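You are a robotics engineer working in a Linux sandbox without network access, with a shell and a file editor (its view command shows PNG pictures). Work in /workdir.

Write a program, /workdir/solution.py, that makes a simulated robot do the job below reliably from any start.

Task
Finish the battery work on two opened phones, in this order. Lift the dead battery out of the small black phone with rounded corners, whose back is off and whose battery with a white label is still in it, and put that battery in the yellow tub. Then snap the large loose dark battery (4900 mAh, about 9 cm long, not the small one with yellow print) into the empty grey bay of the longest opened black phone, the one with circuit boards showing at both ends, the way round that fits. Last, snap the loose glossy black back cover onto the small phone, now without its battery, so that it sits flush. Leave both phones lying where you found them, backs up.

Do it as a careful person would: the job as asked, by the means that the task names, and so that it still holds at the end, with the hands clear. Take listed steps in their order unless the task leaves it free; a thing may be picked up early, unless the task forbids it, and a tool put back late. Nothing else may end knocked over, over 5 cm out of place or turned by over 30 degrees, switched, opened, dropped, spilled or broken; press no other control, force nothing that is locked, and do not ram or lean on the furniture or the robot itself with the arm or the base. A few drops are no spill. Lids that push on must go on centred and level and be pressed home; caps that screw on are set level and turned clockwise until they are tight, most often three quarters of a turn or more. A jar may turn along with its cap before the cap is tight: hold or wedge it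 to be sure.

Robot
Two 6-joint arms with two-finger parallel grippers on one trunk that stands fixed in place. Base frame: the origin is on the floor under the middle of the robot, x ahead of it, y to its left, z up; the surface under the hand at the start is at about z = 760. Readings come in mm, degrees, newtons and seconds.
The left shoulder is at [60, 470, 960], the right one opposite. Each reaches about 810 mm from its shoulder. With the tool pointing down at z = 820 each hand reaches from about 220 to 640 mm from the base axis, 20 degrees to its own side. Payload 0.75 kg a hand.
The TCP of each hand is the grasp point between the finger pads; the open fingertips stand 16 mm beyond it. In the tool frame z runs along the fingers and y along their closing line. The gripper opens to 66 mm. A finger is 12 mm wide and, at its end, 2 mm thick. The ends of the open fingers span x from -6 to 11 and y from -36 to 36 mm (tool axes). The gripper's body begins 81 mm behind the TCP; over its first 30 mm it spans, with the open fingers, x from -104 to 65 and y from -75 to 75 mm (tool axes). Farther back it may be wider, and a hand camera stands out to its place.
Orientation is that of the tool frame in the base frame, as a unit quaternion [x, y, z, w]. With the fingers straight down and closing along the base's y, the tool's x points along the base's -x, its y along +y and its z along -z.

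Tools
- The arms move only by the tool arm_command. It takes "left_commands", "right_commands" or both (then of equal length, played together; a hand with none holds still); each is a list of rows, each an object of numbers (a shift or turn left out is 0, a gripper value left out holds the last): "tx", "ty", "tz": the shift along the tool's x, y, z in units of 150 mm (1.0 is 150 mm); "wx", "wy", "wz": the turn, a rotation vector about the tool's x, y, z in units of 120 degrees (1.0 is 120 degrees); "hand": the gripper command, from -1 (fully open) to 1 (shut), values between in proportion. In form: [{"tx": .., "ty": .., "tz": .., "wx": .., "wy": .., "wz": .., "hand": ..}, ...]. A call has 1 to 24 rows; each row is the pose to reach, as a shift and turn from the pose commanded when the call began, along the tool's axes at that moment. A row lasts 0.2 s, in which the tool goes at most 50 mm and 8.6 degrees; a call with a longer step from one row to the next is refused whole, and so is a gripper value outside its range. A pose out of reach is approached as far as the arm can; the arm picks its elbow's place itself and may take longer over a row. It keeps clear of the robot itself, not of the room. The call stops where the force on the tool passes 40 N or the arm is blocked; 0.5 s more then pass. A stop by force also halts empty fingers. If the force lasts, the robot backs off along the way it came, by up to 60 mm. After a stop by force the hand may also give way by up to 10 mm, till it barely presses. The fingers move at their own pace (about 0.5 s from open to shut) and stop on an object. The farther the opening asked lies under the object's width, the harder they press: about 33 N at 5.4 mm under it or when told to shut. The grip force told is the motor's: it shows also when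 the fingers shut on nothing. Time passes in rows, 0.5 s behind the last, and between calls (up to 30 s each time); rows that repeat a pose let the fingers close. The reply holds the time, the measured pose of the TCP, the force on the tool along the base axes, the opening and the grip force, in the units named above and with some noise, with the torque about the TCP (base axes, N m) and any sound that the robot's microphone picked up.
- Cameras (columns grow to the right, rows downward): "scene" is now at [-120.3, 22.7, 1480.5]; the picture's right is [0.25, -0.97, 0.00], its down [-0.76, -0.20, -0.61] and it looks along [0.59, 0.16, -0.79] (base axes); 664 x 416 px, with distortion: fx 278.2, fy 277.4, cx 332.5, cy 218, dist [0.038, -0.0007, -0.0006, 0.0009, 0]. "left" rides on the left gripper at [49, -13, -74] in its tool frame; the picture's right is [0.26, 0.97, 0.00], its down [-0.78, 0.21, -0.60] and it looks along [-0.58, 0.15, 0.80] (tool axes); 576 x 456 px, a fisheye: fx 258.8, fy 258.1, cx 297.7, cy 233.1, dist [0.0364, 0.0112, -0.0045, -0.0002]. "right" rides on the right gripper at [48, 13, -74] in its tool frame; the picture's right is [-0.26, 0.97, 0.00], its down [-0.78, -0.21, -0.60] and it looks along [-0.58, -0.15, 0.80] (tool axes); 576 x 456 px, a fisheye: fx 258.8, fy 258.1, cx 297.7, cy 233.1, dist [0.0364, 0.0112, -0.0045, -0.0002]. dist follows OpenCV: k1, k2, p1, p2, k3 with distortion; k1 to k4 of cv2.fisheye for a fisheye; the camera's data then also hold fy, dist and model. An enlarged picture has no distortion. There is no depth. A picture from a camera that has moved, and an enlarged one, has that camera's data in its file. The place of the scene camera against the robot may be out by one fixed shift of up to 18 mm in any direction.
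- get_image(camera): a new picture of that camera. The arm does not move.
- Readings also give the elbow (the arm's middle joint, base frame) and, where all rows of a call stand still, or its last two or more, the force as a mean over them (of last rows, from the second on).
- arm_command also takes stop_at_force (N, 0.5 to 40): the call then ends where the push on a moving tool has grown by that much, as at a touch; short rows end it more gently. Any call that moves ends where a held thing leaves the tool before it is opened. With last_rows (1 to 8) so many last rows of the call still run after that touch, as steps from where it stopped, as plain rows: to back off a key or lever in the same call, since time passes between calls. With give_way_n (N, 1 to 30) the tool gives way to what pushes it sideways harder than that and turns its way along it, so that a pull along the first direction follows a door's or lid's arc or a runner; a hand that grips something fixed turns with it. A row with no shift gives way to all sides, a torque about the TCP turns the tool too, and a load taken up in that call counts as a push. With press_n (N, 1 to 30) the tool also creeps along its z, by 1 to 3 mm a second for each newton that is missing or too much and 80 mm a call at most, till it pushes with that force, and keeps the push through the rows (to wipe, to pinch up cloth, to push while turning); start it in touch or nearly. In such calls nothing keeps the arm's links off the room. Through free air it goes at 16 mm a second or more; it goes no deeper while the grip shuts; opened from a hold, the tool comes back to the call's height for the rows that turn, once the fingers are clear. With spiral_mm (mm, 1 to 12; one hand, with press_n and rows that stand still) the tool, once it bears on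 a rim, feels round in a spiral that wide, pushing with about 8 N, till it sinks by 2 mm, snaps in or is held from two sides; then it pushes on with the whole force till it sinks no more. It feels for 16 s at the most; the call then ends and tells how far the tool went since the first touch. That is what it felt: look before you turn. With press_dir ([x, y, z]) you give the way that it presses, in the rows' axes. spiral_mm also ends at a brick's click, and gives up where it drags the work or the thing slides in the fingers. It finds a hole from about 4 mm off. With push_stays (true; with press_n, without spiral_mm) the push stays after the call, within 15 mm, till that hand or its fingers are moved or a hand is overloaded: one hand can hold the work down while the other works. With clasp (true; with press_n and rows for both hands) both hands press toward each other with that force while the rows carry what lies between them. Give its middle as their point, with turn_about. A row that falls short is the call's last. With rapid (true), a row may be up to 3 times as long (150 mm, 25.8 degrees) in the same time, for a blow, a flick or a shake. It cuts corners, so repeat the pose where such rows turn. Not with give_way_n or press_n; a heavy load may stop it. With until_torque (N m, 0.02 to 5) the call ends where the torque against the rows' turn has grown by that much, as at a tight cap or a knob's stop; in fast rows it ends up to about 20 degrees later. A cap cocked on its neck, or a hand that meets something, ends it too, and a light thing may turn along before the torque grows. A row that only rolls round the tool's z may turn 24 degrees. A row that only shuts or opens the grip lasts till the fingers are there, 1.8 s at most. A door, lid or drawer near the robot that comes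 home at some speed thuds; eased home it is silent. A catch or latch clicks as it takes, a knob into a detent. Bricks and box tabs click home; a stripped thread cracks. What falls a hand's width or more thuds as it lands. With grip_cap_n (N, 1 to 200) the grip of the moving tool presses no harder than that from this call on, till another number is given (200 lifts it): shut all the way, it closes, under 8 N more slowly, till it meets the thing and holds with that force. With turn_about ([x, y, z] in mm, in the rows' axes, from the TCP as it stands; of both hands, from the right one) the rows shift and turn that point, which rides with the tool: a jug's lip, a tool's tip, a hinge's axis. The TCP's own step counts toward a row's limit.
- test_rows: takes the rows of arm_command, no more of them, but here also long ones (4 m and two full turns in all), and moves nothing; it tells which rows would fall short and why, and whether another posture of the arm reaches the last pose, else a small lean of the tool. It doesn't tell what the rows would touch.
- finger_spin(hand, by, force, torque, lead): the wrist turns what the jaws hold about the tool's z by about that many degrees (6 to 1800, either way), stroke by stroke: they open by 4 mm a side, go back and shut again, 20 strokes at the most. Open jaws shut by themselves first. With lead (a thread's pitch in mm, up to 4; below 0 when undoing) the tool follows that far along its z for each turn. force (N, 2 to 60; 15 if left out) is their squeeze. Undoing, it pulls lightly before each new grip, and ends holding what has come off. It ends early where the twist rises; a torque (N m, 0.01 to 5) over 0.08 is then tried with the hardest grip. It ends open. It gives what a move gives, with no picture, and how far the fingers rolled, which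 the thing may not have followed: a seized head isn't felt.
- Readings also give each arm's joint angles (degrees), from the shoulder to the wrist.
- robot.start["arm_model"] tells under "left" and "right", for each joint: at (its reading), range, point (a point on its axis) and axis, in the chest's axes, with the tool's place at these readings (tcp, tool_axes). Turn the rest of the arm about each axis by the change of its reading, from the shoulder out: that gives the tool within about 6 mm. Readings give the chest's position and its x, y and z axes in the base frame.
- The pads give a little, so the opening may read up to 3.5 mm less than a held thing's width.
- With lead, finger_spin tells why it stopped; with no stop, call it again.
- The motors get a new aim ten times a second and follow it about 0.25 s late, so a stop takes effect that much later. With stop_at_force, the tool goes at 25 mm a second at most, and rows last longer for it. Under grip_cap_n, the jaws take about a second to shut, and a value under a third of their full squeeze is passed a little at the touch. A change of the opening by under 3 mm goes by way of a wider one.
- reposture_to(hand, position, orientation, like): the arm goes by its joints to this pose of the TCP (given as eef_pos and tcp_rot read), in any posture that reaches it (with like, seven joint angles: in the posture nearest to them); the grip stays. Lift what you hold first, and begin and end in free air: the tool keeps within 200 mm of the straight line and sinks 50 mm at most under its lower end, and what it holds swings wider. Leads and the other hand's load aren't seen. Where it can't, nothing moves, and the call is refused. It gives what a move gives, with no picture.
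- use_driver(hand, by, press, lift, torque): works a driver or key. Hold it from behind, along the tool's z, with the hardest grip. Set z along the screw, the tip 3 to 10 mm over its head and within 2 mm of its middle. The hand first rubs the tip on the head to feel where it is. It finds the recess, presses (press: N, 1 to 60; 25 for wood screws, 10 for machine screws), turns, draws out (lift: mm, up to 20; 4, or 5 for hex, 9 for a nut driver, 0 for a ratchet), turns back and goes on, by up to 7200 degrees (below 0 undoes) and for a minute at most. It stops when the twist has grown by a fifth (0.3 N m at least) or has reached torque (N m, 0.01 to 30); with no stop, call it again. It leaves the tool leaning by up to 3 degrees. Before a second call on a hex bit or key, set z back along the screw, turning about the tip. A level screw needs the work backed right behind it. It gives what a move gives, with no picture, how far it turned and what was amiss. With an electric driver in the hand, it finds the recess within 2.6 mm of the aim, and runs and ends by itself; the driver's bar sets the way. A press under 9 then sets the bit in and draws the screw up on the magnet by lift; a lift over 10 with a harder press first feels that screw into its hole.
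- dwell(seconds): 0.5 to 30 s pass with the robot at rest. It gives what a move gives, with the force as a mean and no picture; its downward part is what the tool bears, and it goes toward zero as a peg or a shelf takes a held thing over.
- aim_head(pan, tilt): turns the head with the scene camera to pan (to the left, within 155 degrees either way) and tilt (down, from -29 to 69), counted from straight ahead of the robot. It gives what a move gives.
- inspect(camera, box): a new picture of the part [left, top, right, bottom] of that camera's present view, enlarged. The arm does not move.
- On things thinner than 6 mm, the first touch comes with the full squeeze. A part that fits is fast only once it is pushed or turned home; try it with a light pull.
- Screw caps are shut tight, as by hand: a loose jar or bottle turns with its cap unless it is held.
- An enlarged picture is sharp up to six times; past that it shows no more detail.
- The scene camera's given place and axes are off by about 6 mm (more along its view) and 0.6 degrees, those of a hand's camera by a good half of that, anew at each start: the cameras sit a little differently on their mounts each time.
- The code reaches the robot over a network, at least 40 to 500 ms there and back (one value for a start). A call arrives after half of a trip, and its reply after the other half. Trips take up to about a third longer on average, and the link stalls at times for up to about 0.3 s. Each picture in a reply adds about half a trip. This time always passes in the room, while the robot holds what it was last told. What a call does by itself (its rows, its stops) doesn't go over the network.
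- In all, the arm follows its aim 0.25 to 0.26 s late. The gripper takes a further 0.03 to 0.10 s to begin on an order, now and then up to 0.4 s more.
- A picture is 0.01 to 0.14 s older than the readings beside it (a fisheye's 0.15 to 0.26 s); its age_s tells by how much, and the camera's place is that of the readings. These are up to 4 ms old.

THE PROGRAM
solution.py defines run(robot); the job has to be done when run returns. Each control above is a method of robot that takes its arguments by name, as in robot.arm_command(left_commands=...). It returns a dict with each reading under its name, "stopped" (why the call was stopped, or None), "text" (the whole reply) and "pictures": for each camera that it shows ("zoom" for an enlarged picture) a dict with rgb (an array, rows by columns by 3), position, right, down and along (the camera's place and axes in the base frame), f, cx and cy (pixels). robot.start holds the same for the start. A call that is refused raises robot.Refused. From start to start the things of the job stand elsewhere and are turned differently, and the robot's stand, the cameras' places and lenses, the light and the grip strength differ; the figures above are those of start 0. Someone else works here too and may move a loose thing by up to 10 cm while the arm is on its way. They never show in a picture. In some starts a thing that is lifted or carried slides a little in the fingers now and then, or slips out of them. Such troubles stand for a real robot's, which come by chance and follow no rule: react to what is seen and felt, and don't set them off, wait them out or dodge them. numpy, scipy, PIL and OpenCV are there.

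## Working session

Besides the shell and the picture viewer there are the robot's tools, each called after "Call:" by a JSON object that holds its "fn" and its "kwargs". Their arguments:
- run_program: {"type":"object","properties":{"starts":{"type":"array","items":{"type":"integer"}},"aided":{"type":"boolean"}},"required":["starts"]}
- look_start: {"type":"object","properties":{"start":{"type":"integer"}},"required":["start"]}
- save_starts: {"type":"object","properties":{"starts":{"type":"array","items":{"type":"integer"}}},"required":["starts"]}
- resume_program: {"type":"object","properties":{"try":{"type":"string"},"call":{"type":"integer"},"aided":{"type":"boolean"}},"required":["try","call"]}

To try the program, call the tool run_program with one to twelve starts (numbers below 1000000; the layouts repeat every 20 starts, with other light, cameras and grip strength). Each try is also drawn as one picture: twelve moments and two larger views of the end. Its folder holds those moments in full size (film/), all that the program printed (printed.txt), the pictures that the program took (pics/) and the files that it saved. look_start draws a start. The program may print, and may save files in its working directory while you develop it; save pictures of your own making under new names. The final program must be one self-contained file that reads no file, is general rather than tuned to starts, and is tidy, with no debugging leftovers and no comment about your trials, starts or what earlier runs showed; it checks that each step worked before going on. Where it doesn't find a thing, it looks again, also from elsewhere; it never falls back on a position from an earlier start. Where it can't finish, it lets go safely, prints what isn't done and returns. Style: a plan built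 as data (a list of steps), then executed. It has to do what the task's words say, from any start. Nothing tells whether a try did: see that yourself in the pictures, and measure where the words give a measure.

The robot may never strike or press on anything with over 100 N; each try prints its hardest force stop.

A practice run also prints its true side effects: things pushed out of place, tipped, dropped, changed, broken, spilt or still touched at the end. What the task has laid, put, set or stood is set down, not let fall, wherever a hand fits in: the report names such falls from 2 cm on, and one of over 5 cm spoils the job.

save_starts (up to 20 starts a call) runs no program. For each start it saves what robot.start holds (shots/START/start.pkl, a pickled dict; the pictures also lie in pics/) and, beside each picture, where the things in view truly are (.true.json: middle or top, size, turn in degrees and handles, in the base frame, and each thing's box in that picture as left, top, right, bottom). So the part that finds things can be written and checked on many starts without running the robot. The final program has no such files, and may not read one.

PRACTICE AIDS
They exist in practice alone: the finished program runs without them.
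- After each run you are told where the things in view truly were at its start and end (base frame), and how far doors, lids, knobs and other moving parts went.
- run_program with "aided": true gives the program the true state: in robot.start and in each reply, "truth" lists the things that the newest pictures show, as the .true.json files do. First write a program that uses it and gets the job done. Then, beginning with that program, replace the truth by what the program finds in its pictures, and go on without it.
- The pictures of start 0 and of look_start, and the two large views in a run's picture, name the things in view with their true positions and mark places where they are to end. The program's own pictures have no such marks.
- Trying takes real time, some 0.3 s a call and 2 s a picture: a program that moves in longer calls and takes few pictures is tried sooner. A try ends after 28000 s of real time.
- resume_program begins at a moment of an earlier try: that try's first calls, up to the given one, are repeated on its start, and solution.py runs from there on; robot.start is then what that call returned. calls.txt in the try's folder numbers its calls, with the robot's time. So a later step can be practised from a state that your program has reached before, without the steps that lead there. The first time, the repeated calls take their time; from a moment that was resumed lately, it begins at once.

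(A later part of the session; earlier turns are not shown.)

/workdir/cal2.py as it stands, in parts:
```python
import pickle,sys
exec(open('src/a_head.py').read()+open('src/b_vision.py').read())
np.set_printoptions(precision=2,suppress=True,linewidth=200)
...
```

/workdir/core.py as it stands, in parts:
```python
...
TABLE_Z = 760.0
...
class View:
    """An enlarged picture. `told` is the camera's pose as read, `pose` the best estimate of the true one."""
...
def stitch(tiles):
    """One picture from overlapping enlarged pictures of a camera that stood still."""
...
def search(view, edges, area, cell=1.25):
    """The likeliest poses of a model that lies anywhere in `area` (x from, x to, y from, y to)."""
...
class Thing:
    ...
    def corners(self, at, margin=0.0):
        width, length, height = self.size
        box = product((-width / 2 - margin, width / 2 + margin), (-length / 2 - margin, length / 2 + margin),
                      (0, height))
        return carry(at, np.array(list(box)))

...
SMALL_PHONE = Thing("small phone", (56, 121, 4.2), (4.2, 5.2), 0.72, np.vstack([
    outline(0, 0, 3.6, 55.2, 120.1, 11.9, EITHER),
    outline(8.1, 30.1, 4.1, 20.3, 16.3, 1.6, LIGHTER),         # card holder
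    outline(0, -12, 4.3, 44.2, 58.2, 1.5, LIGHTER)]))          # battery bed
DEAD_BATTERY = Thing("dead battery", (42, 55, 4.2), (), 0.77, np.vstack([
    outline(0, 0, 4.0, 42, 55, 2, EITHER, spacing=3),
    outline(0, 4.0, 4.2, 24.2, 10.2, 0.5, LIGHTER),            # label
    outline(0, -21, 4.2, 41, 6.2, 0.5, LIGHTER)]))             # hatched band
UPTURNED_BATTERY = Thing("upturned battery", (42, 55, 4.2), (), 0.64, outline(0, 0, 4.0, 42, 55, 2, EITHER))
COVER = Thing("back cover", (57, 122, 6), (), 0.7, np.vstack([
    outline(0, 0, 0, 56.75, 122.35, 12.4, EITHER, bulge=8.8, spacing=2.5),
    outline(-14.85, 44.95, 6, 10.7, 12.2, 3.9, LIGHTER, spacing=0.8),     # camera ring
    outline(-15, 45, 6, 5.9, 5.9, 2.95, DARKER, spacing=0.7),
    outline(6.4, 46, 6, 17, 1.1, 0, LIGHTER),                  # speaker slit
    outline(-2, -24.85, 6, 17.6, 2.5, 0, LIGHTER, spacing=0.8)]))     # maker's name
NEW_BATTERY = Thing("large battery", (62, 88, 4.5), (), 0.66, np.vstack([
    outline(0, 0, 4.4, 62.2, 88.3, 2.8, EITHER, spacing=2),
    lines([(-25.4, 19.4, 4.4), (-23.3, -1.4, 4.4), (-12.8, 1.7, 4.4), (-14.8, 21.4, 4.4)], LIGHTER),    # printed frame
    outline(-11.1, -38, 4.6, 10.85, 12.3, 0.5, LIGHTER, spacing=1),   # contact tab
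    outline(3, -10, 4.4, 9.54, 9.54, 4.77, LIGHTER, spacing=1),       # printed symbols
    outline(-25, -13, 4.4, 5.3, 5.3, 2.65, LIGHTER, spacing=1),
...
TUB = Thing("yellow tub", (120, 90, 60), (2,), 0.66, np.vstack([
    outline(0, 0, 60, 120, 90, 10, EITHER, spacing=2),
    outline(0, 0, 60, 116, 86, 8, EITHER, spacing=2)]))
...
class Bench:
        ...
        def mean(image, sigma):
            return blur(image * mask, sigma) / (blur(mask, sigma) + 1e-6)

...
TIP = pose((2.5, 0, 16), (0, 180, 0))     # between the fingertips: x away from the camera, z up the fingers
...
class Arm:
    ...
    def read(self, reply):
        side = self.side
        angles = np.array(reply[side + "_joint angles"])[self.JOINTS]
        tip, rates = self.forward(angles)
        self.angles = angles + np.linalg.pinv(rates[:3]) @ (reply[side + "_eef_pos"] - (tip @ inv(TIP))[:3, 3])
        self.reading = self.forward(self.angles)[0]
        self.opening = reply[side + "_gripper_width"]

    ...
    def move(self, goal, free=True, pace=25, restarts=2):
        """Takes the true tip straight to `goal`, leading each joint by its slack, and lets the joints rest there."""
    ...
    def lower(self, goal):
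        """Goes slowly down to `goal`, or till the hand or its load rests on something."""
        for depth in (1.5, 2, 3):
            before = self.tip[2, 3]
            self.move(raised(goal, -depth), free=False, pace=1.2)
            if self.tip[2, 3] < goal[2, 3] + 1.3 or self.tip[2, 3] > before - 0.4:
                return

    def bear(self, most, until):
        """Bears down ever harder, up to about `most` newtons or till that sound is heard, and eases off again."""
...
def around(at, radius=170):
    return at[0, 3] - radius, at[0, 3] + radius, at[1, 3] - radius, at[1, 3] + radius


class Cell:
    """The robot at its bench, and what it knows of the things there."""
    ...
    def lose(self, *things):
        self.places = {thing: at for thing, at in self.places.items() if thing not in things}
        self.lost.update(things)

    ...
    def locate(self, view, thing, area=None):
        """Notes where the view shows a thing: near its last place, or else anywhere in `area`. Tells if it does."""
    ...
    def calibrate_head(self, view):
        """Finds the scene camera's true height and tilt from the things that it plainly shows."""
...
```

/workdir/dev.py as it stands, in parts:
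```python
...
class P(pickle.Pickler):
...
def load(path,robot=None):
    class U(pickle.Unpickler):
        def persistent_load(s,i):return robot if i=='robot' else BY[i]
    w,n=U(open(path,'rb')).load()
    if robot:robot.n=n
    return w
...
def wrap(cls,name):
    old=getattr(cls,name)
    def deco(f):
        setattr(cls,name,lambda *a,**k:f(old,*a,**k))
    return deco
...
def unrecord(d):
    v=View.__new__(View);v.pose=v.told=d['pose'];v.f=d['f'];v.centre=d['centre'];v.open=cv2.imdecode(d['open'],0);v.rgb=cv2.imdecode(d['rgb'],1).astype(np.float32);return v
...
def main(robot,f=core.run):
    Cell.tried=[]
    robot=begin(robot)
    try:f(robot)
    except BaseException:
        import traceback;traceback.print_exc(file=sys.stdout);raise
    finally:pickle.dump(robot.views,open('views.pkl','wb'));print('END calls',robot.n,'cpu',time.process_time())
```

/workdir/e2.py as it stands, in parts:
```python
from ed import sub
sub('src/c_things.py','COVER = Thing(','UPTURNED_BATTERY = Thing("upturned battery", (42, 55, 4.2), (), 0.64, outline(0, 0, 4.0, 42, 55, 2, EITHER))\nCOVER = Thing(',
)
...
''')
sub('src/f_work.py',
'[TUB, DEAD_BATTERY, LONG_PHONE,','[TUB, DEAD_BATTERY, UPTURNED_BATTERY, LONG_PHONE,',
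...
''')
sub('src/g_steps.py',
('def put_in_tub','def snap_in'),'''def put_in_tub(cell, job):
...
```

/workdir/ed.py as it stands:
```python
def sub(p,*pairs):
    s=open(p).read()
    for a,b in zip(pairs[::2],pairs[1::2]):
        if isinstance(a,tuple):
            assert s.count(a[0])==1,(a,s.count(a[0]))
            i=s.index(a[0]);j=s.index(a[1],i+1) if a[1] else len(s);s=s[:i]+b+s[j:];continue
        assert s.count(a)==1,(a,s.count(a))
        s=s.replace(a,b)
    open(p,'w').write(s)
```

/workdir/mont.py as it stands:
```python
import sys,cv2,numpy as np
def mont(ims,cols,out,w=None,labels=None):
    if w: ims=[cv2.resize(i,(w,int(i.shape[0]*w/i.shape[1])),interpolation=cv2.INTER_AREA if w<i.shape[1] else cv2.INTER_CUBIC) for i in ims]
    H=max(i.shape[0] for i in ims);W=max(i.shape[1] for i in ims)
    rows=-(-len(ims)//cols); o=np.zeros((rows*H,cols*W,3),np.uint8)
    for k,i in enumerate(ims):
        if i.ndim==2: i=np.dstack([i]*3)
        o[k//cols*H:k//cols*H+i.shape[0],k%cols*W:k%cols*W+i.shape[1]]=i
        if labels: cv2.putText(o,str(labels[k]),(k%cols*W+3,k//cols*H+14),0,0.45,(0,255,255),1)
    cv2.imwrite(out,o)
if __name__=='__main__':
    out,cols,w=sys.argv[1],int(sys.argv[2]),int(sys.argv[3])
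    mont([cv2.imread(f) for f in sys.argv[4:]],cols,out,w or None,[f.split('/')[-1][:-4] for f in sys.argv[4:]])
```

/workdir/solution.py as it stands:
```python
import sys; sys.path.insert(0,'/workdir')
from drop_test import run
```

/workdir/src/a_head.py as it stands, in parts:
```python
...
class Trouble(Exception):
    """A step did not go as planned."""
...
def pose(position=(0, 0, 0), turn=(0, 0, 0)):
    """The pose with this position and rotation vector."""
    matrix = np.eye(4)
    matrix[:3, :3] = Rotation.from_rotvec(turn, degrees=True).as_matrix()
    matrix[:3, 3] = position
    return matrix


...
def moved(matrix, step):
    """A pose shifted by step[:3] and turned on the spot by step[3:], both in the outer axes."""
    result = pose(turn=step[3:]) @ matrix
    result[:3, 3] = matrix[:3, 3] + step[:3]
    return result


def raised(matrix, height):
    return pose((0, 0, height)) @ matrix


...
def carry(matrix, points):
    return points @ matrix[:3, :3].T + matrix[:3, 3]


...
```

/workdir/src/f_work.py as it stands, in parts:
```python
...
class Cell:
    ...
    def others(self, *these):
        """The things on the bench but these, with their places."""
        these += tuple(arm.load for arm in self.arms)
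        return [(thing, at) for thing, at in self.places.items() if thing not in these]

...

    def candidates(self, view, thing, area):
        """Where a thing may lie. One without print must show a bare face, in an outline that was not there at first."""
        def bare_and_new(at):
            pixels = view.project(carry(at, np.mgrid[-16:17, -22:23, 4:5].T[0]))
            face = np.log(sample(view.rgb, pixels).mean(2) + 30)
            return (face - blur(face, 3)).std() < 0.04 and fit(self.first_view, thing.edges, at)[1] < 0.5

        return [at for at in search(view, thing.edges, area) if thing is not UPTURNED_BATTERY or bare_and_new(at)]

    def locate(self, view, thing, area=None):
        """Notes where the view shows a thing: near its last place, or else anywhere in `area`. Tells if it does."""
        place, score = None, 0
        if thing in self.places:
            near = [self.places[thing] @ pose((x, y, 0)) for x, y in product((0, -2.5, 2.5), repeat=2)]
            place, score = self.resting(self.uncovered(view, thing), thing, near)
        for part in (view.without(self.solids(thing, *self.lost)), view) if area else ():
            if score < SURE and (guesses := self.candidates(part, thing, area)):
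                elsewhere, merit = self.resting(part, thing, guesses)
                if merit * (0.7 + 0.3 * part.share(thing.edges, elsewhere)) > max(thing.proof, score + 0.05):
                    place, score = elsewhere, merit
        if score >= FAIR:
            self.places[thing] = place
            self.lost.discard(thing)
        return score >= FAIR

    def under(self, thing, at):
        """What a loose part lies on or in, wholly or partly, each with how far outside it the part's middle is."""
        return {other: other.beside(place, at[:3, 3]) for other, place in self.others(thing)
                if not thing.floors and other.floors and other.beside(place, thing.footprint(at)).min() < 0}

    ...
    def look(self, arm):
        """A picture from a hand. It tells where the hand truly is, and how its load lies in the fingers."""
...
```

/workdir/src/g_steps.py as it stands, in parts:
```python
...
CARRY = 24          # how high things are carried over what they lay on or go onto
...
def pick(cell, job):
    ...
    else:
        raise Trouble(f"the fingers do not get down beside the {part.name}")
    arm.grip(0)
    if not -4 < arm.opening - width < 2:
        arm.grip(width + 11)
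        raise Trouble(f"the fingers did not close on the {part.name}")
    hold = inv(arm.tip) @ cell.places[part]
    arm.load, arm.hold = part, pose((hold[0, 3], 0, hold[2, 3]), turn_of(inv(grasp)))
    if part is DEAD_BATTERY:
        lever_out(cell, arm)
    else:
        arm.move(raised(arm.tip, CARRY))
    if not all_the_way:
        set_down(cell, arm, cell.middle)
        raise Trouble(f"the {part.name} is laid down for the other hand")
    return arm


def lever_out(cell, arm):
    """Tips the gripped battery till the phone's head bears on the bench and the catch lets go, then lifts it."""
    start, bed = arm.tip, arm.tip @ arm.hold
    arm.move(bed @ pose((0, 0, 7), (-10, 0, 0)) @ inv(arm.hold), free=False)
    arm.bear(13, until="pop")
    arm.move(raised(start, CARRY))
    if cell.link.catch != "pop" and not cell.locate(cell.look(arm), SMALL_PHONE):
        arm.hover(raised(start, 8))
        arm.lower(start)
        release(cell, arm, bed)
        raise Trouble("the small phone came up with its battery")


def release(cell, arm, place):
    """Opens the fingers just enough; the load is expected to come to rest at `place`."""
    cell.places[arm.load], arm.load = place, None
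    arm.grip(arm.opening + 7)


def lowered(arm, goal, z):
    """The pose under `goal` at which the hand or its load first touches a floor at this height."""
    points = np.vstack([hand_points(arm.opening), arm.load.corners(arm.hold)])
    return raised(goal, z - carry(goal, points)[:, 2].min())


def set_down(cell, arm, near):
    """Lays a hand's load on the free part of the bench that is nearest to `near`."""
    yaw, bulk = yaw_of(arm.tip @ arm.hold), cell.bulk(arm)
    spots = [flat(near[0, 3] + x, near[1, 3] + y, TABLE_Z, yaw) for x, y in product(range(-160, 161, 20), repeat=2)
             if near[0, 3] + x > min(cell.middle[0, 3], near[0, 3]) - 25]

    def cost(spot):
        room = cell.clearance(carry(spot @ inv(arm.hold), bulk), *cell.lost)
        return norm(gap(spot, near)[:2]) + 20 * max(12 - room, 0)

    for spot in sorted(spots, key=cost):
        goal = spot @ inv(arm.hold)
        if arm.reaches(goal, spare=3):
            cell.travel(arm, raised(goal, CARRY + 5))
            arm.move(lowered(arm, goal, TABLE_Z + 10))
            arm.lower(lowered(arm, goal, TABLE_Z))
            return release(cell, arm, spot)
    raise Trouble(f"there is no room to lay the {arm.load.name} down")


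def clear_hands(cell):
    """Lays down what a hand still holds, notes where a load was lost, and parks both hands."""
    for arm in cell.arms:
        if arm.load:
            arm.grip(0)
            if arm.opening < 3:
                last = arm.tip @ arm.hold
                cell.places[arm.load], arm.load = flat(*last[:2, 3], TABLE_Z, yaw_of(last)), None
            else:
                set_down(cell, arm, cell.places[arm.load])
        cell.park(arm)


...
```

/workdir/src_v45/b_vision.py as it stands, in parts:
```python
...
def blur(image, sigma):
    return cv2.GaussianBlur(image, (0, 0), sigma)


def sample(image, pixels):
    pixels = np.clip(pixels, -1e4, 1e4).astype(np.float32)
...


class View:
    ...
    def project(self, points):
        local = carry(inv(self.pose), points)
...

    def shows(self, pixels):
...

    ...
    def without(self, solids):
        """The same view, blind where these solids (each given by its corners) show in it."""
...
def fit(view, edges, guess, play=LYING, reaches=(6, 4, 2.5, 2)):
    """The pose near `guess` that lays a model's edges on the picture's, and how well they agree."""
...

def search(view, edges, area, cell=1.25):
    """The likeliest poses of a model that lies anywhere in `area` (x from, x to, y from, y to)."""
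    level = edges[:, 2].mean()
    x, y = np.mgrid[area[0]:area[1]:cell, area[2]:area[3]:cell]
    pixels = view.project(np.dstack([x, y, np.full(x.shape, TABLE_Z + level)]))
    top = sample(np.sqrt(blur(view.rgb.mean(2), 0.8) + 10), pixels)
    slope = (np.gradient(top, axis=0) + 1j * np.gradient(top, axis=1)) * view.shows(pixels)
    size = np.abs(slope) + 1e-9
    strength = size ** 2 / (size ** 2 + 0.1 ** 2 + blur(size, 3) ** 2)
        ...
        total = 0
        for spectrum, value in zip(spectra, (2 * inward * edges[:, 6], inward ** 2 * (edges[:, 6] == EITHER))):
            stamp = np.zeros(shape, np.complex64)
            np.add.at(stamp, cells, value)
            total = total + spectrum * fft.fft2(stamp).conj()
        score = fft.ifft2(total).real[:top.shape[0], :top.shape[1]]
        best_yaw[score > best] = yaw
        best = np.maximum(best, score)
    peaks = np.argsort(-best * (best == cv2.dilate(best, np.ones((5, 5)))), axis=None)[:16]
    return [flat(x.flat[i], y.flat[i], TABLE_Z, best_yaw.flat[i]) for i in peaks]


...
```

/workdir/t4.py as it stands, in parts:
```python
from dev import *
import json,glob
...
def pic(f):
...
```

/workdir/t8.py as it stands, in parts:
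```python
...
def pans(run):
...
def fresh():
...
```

View /workdir/runs/052_start160/ov/144_pan.jpg

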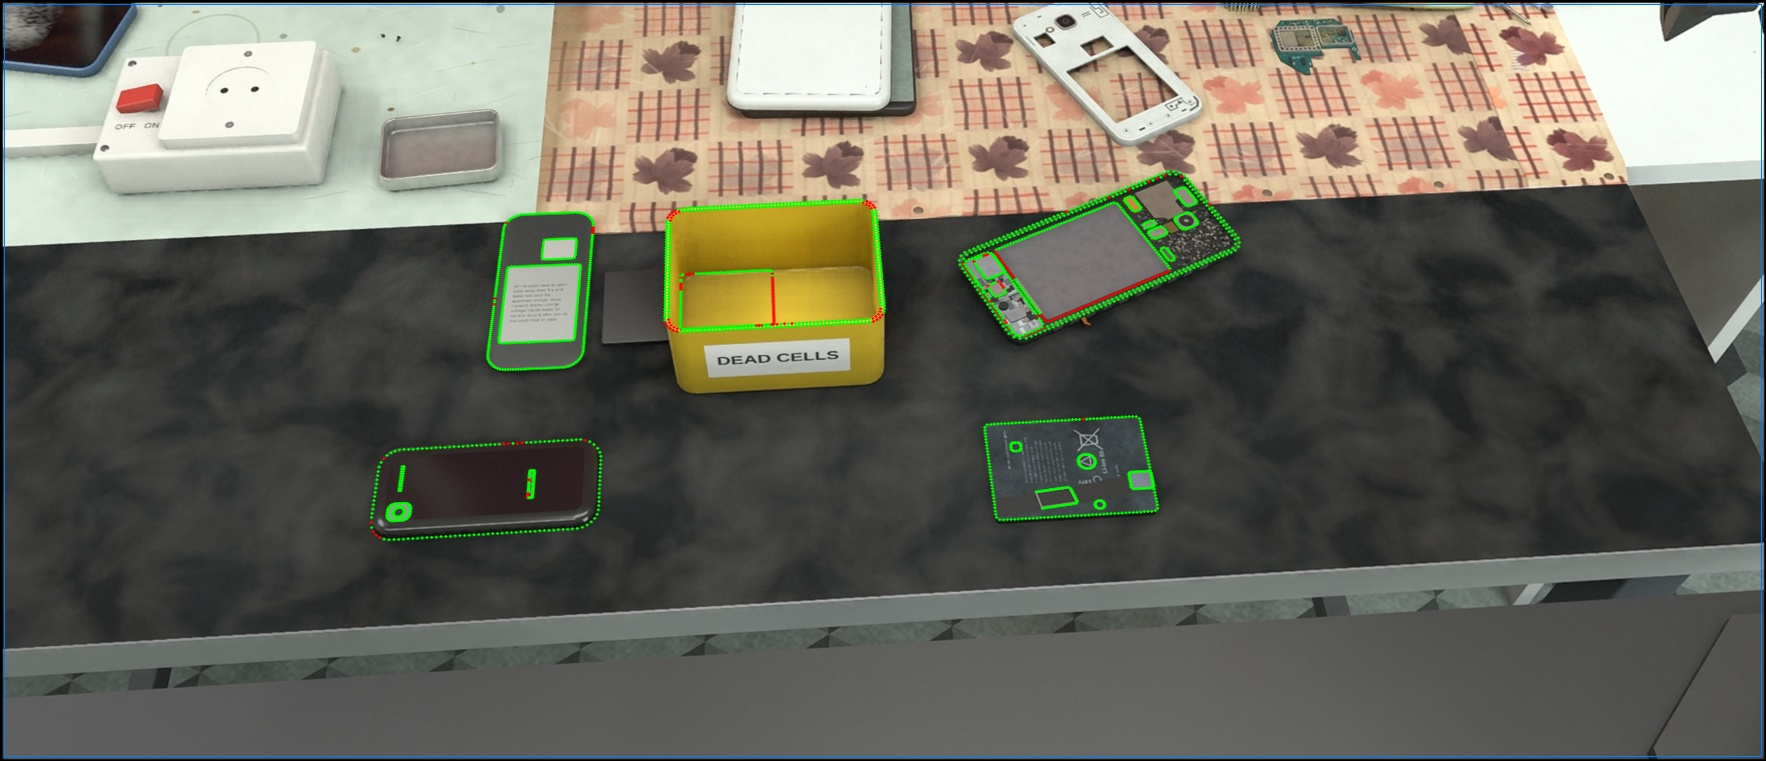

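```bash
cd /workdir && cat t11.py; ls runs/052_start160/*.pkl; ls runs/052_start160/pics | sed -n '1,12p' | tr '\n' ' '; sed -n '136,146p' runs/052_start160/calls.txt | cut -c1-100; grep -l "'tilt': 1[0-9][0-9]" runs/*/out.txt
```

```text
from t8 import *
import io,contextlib
from mont import mont
UP=Thing("upturned battery", (42, 55, 4.2), (), 0.78, outline(0, 0, 4.0, 42, 55, 2, EITHER))
def rough(view,at):
    px=view.project(carry(at,np.mgrid[-17:18,-23:24,4:5].T[0]))
    t=np.log(sample(blur(view.rgb.mean(2),1),px)+30)
    return (t-blur(t,3)).std(),np.abs(t-blur(t,3)).max(),np.exp(t.mean())-30
CASES=[('047_start103',(430,106),(1,2,3,4)),('047_start105',(390,137),(2,4,5)),('042_start6',(445,134),(-1,))]
ims=[]
for run,true,idx in CASES:
    P=pans('runs/'+run);c=fresh()
    with contextlib.redirect_stdout(io.StringIO()):
        first=View(stitch([pic(f) for f in (P if '042' not in run else pans('runs/040_start6'))[0]]));c.calibrate_head(first)
    for k in idx:
        v=View(stitch([pic(f) for f in P[k]]));v.pose=moved(v.told,c.head_error)
        with contextlib.redirect_stdout(io.StringIO()):
            for t in c.things:
                if t is not DEAD_BATTERY:c.locate(v,t,AREA)
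        part=v.without([TUB.corners(c.places[TUB],3)])
        G=search(part,UP.edges,around(flat(true[0],true[1]-40,0,0)))
        print(run,k,len(P))
        R=[]
        for n,g in enumerate(G):
            at,sc=c.resting(part,UP,[g]);R.append((sc,n,at))
        for sc,n,at in sorted(R,key=lambda r:-r[0])[:4]:
            print('  ','TRUE' if norm(at[:2,3]-true)<14 else '    ',n,six(at).round(0),'%.2f'%sc,'first %.2f'%fit(first,UP.edges,at)[1],'share %.2f'%part.share(UP.edges,at),np.array(rough(v,at)).round(3)*(100,100,1))
runs/052_start160/cp107.pkl
runs/052_start160/cp137.pkl
runs/052_start160/cp153.pkl
runs/052_start160/cp177.pkl
runs/052_start160/cp198.pkl
runs/052_start160/cp32.pkl
runs/052_start160/cp7.pkl
runs/052_start160/cp76.pkl
runs/052_start160/views.pkl
000_left.json 000_left.png 000_right.json 000_right.png 000_scene.json 000_scene.png 005_zoom.json 005_zoom.png 009_zoom.json 009_zoom.png 010_scene.json 010_scene.png 136 237.9 s arm_command
137 242.6 s arm_command
138 242.6 s get_image
139 242.8 s inspect
140 242.9 s inspect
141 243.1 s inspect
142 243.2 s inspect
143 243.3 s inspect
144 243.5 s inspect
145 249.6 s arm_command
146 254.6 s arm_command
runs/042_start6/out.txt
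runs/047_start103/out.txt
runs/047_start105/out.txt
runs/048_start103/out.txt
runs/049_start116/out.txt
runs/052_start160/out.txt
runs/052_start161/out.txt
runs/052_start163/out.txt
```

```bash
cd /workdir && sed -n 1,25p t8.py; cat > t12.py <<'E'
"""Offline: upturned battery from checkpoints."""
from t8 import *
import io,contextlib,glob,re,pickle,sys
def quiet():return contextlib.redirect_stdout(io.StringIO())
Cell.tried=[];dev.RECORD=False
class R:n=0;views=[]
for run in sorted(glob.glob('runs/052_*')+glob.glob('runs/053_*')):
    txt=open(run+'/out.txt').read();P=pans(run);V=pickle.load(open(run+'/views.pkl','rb'))
    cps=[(int(m[1]),m.start()) for m in re.finditer(r'>> put_in_tub call (\d+)',txt)]
    for k,(n,pos) in enumerate(cps):
        if k==0:continue
        tr=eval(re.findall(r'TRUE dead battery (.*)',txt[:pos])[-1]);tt=eval(re.findall(r'TRUE yellow tub (.*)',txt[:pos])[0])
        (c,job)=dev.load(f'{run}/cp{n}.pkl',R());c.lose(DEAD_BATTERY,UPTURNED_BATTERY)
        if k==1:off=c.places[TUB][:2,3]-tt['centre'][:2]
        true=tr['centre'][:2]+off
        v=View(stitch([pic(f) for f in P[k]]));v.pose=moved(v.told,c.head_error)
        def test(v,area,tag):
            c.lose(UPTURNED_BATTERY);b=io.StringIO()
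            with contextlib.redirect_stdout(b):ok=c.locate(v,UPTURNED_BATTERY,area)
            sc=re.search(r'scores (\[.*?\])',b.getvalue())
            if ok:return f"{tag}:{'hit' if norm(c.places[UPTURNED_BATTERY][:2,3]-true)<8 else 'FALSE'+str(c.places[UPTURNED_BATTERY][:2,3].round())}{sc[1]}"
            return f"{tag}:-{sc[1] if sc and tr['tilt']>90 else ''}"
        with quiet():c.locate(v,TUB,AREA)
        o=[test(v,AREA,'S')]
        end=cps[k+1][0] if k+1<len(cps) else 1e9
        for d in V:
            if n<d['n']<end and d['thing']=='upturned battery' and d['kind']!='hold':
                h=dev.unrecord(d);o.append(test(h,around(h.pose,220),'H%d'%d['n']))
        print(run[5:],n,true.round(),'tilt',tr['tilt'],*o)
E
mkdir -p ov; python t12.py 2>&1 | tail -50
```

```text
from dev import *
import dev,core,glob,json
from t4 import pic
dev.RECORD=False
def pans(run):
    fs=sorted(glob.glob(run+'/pics/*_zoom.png')); fs=[f for f in fs if json.load(open(f[:-4]+'.json'))['position'][2]>1300]
    return [fs[i:i+6] for i in range(0,len(fs)-5,6)]
def fresh():
    c=Cell.__new__(Cell); c.arms=[]; c.things=[TUB, DEAD_BATTERY, LONG_PHONE, SMALL_PHONE, NEW_BATTERY, COVER]; c.places={}; c.lost=set(c.things); c.head_error=None; return c
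if __name__=='__main__':
  for run in sys.argv[1:]:
    c=fresh(); print(run)
    v=View(stitch([pic(f) for f in pans(run)[0]])); c.calibrate_head(v); c.places={}
    for t in c.things: c.locate(v,t,AREA)
052_start160 32 [448. 115.] tilt 6 S:-
052_start160 76 [450. 115.] tilt 7 S:-
052_start160 107 [436. 133.] tilt 0 S:-
052_start160 137 [440.  97.] tilt 180 S:FALSE[439.  44.][0.34, 0.7] H152:-
052_start160 153 [440.  97.] tilt 180 S:-[0.43] H167:- H169:FALSE[320. 199.][0.44, 0.73] H173:-[0.54, 0.54] H175:-[0.51, 0.51]
052_start160 177 [440.  97.] tilt 180 S:-[0.35, 0.45] H191:- H193:FALSE[320. 199.][0.73] H197:-[0.53, 0.53]
052_start160 198 [440.  97.] tilt 180 S:-[0.35, 0.47] H212:- H214:FALSE[320. 190.][0.66] H218:hit[1.0] H221:-[0.46] H225:-
052_start161 33 [387.  71.] tilt 0 S:-
052_start161 61 [386.  74.] tilt 0 S:-
052_start161 90 [387.  74.] tilt 0 S:-
052_start161 120 [381.  27.] tilt 180 S:hit[0.88] H135:hit[0.83] H137:-[0.42] H142:-
052_start162 33 [397. 140.] tilt 0 S:-
052_start162 66 [392. 125.] tilt 0 S:-
052_start162 98 [390. 101.] tilt 7 S:-
052_start162 131 [389. 102.] tilt 7 S:-
052_start162 162 [358.  30.] tilt 0 S:-
052_start163 34 [447. 149.] tilt 0 S:-
052_start163 63 [447. 149.] tilt 0 S:-
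052_start163 92 [444. 128.] tilt 0 S:-
052_start163 122 [443. 121.] tilt 0 S:-
052_start163 150 [530. 137.] tilt 172 S:hit[0.96] H165:hit[0.88] H170:hit[0.77, 0.98] H175:hit[0.94]
052_start165 34 [414.  44.] tilt 0 S:-
052_start165 67 [418.  44.] tilt 0 S:-
052_start165 97 [416.  18.] tilt 8 S:-
052_start165 136 [413.  15.] tilt 7 S:-
052_start165 166 [496. -82.] tilt 0 S:-
052_start165 198 [496. -82.] tilt 0 S:-
052_start165 230 [498. -80.] tilt 0 S:- H246:FALSE[ 395. -115.][0.52, 0.67] H248:- H250:- H252:- H254:- H257:-
052_start169 34 [424.  46.] tilt 6 S:-
052_start169 70 [416. -30.] tilt 28 S:-
052_start169 103 [345. -33.] tilt 0 S:-
052_start169 134 [343. -33.] tilt 0 S:-
052_start174 40 [446.  78.] tilt 0 S:-
052_start174 70 [463.  45.] tilt 7 S:-
052_start174 113 [462.  40.] tilt 6 S:-
052_start174 148 [462.  39.] tilt 6 S:-
052_start178 31 [396. 125.] tilt 0 S:-
052_start178 60 [392. 123.] tilt 0 S:-
052_start178 90 [398. 121.] tilt 0 S:-
052_start178 120 [387.  97.] tilt 5 S:-
```

```bash
cd /workdir && cp -r src src_v52 && python - <<'E'
from ed import sub
sub('src/b_vision.py','def search(view, edges, area, cell=1.25):','def search(view, edges, area, count=16, cell=1.25):','axis=None)[:16]','axis=None)[:count]')
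sub('src/f_work.py',('    def candidates(','    def locate('),'''    def candidates(self, view, thing, area):
        """Where a thing may lie. One without print must show a bare face, in an outline that was not there at first."""
        if thing is not UPTURNED_BATTERY:
            return search(view, thing.edges, area)
        view = view.without([other.corners(at, 1) for other, at in self.others() if other in (TUB, COVER)])

        def bare_and_new(at):
            pixels = view.project(carry(at, np.mgrid[-16:17, -22:23, 4:5].T[0]))
            face, shown = np.log(sample(view.rgb, pixels).mean(2) + 30), view.shows(pixels)
            detail = face - blur(face * shown, 3) / (blur(1.0 * shown, 3) + 1e-6)
            return shown.mean() > 0.6 and detail[shown].std() < 0.04 and fit(self.first_view, thing.edges, at)[1] < 0.5

        return [at for at in search(view, thing.edges, area, count=100) if bare_and_new(at)][:16]

''')
sub('src/g_steps.py','''    if part is DEAD_BATTERY:
''','''    if part is DEAD_BATTERY and cell.under(part, cell.places[part]).get(SMALL_PHONE, 0) < 0:
''',
('    start, bed = arm.tip, arm.tip @ arm.hold','def release('),'''    start = arm.tip
    arm.move(start @ arm.hold @ pose((0, 0, 7), (-10, 0, 0)) @ inv(arm.hold), free=False)
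    arm.bear(13, until="pop")
    arm.move(raised(start, CARRY))
    if cell.link.catch != "pop" and not cell.locate(cell.look(arm), SMALL_PHONE):
        raise Trouble("the small phone came up with its battery")


''',
'def set_down(cell, arm, near):','''def lay_at(cell, arm, spot):
    """Lowers a hand's load onto a spot below it and lets go."""
    goal = spot @ inv(arm.hold)
    arm.move(lowered(arm, goal, spot[2, 3] + 10))
    arm.lower(lowered(arm, goal, spot[2, 3]))
    release(cell, arm, spot)


def set_down(cell, arm, near):''',
'''            arm.move(lowered(arm, goal, TABLE_Z + 10))
            arm.lower(lowered(arm, goal, TABLE_Z))
            return release(cell, arm, spot)
''','''            return lay_at(cell, arm, spot)
''',
'''            else:
                set_down(cell, arm, cell.places[arm.load])
''','''            elif arm.load is DEAD_BATTERY and cell.link.catch != "pop":     # its phone still hangs on it
                lay_at(cell, arm, cell.places[arm.load])
            else:
                set_down(cell, arm, cell.places[arm.load])
''')
E
sh build.sh; python t12.py 2>&1 | grep -v "S:-$"
```

```text
052_start160 137 [440.  97.] tilt 180 S:hit[0.99] H152:-[0.67, 0.47]
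052_start160 153 [440.  97.] tilt 180 S:hit[0.97] H167:FALSE[477. -97.][0.76] H169:-[0.44, 0.43] H173:-[0.54, 0.54] H175:-[0.51, 0.51]
052_start160 177 [440.  97.] tilt 180 S:hit[0.99] H191:-[0.7, 0.7] H193:-[0.44, 0.44] H197:-[0.53, 0.53]
052_start160 198 [440.  97.] tilt 180 S:hit[0.99] H212:FALSE[477. -97.][0.78] H214:-[0.44, 0.49] H218:hit[1.0] H221:-[0.36, 0.52] H225:-[0.29, 0.62]
052_start161 120 [381.  27.] tilt 180 S:hit[0.88] H135:hit[0.83] H137:hit[0.45, 0.85] H142:-[0.24, 0.52]
052_start163 150 [530. 137.] tilt 172 S:hit[0.96] H165:hit[0.58, 0.97] H170:-[0.74, 0.74] H175:hit[0.94]
052_start165 230 [498. -80.] tilt 0 S:- H246:- H248:- H250:- H252:- H254:- H257:-
```

```bash
cd /workdir && python t11.py 2>&1 | grep -E "TRUE|start"; sed -n '/>> put_in_tub call 230/,$p' runs/052_start165/out.txt | grep -E "locate . dead|TRUE dead|grasp" | cut -c1-150
```

```text
047_start103 1 8
047_start103 2 8
047_start103 3 8
047_start103 4 8
047_start105 2 8
   TRUE 2 [391. 131. 760.  -0.   0.  74.] 0.82 first 0.05 share 1.00 [ 0.5   2.3  53.48]
047_start105 4 8
   TRUE 2 [391. 131. 760.  -0.   0.  74.] 0.81 first 0.06 share 1.00 [ 0.7   3.3  53.85]
047_start105 5 8
   TRUE 2 [392. 131. 760.  -0.  -0.  74.] 0.85 first 0.05 share 1.00 [ 0.6   3.1  55.99]
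042_start6 -1 2
   TRUE 0 [445. 134. 764.  -0.   0.  50.] 0.88 first 0.26 share 1.00 [ 0.7   2.7  47.41]
     locate S dead battery NOT FOUND [ 565.2 -321.8  760.    -0.    -0.  -152.9] d  scores [0.56, 0.56] seen 1.00 cpu 2.0
     locate H dead battery NOT FOUND [479.4 -79.4 760.    0.    0.  -83.9] d  scores [0.85, 0.77] seen 0.52 cpu 0.8
     locate H dead battery NOT FOUND [285.6  39.4 760.   -0.    0.   -2.6] d  scores [0.39, 0.41] seen 1.00 cpu 0.8
     locate H dead battery NOT FOUND [519.9  43.  760.   -0.   -0.   -0.4] d  scores [0.5, 0.5] seen 0.94 cpu 0.7
     locate H dead battery NOT FOUND [284.1  58.  760.   -0.    0.  -90.6] d  scores [0.4, 0.52] seen 1.00 cpu 0.9
     locate H dead battery NOT FOUND [ 551.7  136.   760.     0.     0.  -178. ] d  scores [0.34, 0.34] seen 0.70 cpu 0.8
     locate H dead battery NOT FOUND [175.1 473.5 760.   -0.   -0.   89.7] d  scores [0.28, 0.28] seen 0.73 cpu 0.8
     locate H dead battery ok [479.3 -79.3 760.   -0.    0.  -83.9] d  scores [0.98] seen 0.52 cpu 0.4
  grasp right [ 0.  0.  0.  0.  0. 90.] (42, np.True_) cpu 0.3
     locate H dead battery ok [479.5 -79.7 760.    0.    0.  -84. ] d [ 0.2 -0.3 -0.  -0.1] scores [0.98] seen 1.00 cpu 0.0
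  grasp right [ 0.  0.  0.  0.  0. 90.] (42, np.True_) cpu 0.2
     locate H dead battery ok [479.4 -79.7 760.    0.    0.  -84. ] d [-0.1 -0.1 -0.  -0. ] scores [0.95] seen 1.00 cpu 0.0
     locate H dead battery ok [479.4 -79.7 760.    0.    0.  -84.1] d [-0.  0. -0. -0.] scores [0.92] seen 1.00 cpu 0.0
   TRUE dead battery {'centre': [463.0, -82.0, 784.0], 'yaw': -84.0, 'tilt': 2, 'foot_top_z': [780.0, 787.0]}
   TRUE dead battery {'centre': [371.0, -90.0, 764.0], 'yaw': -90.0, 'tilt': 0, 'foot_top_z': [762.0, 766.0]}
```

```bash
cd /workdir && cat > t13.py <<'E'
from t8 import *
import io,contextlib
Cell.tried=[]
CASES=[('047_start103',(430,106),(1,2,3,4)),('047_start105',(390,137),(2,4,5)),('042_start6',(445,134),(-1,))]
for run,true,idx in CASES:
    P=pans('runs/'+run);c=fresh();print(run)
    with contextlib.redirect_stdout(io.StringIO()):
        first=View(stitch([pic(f) for f in (P if '042' not in run else pans('runs/040_start6'))[0]]));c.calibrate_head(first)
    for k in idx:
        v=View(stitch([pic(f) for f in P[k]]));v.pose=moved(v.told,c.head_error)
        with contextlib.redirect_stdout(io.StringIO()):
            for t in c.things:
                if t is not DEAD_BATTERY:c.locate(v,t,AREA)
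        c.lose(UPTURNED_BATTERY);c.locate(v,UPTURNED_BATTERY,AREA);c.lose(UPTURNED_BATTERY)
E
python t13.py; grep "TRUE dead" runs/047_start103/out.txt | tail -1;  grep -m1 "locate S yellow" runs/047_start103/out.txt
```

```text
047_start103
     locate S upturned battery ok [415.1 108.6 763.6   5.    0.3 117.2] d  scores [0.68, 0.87] seen 1.00 cpu 1.8
     locate S upturned battery ok [414.9 108.6 763.9   5.1   0.3 117.2] d  scores [0.65, 0.87] seen 1.00 cpu 1.8
     locate S upturned battery ok [562.8 205.6 760.    0.   -0.    4. ] d  scores [0.7, 0.7] seen 1.00 cpu 1.7
     locate S upturned battery ok [418.6 111.5 762.    5.   -0.2 117. ] d  scores [0.93] seen 0.51 cpu 0.9
047_start105
     locate S upturned battery ok [391.3 131.4 760.   -0.    0.   74.2] d  scores [0.82] seen 1.00 cpu 1.3
     locate S upturned battery ok [390.5 131.3 760.   -0.    0.   74.3] d  scores [0.81] seen 1.00 cpu 1.3
     locate S upturned battery ok [391.9 131.5 760.   -0.   -0.   74.1] d  scores [0.85] seen 1.00 cpu 1.2
042_start6
     locate S upturned battery ok [445.2 134.  764.2  -0.    0.   50.5] d  scores [0.54, 0.87] seen 1.00 cpu 2.3
   TRUE dead battery {'centre': [430.0, 106.0, 765.0], 'yaw': 117.0, 'tilt': 175, 'foot_top_z': [760.0, 770.0]}
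     locate S yellow tub ok [405.9  12.3 760.   -0.   -0.   89.9] d [ 0.  0.  0. -0.] scores [0.9] seen 1.00 cpu 0.1
```

```bash
cd /workdir && python - <<'E'
from ed import sub
sub('src/c_things.py','(42, 55, 4.2), (), 0.64,','(42, 55, 4.2), (), 0.75,')
E
sh build.sh; cat > drop_test2.py <<'E'
"""Practice only: lets the large battery and the cover fall on their way, to try the recovery."""
import dev, core, numpy as np
from core import *
S=dict(on=False,n=0);LEFT={NEW_BATTERY:2,COVER:4}
rng=None
@dev.wrap(core,'lay_on_seat')
def _(old,cell,arm,job):
    S.update(on=LEFT[job.part]>0,n=rng.integers(6,48))
    try:return old(cell,arm,job)
    finally:S['on']=False
@dev.wrap(Arm,'call')
def _(old,s,rows):
    if S['on'] and s.load and 'tx' in rows[0]:
        if S['n']<len(rows):
            i=S['n'];rows=[dict(r) for r in (rows+rows[-1:])[:i+2]];rows[i]['hand']=-1;r=rows[-1]
            c=s.command@inv(TIP)@pose([r[k]*150 for k in('tx','ty','tz')],[r[k]*120 for k in('wx','wy','wz')])@TIP
            old(s,rows[-24:]);s.command=c;S['on']=False;LEFT[s.load]-=1
            print('TESTDROP');s.robot.get_image(camera=s.side);s.robot.tr(s.load)
            s.move(raised(s.tip,15))
            raise Trouble('test drop')
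        S['n']-=len(rows)
    return old(s,rows)
def run(robot):
    global rng
    rng=np.random.default_rng(int(abs(sum(robot.start['left_eef_pos']))*10))
    dev.main(robot)
E
sed -i 's/drop_test /drop_test2 /' solution.py; cat solution.py
```

```text
import sys; sys.path.insert(0,'/workdir')
from drop_test2 import run
```

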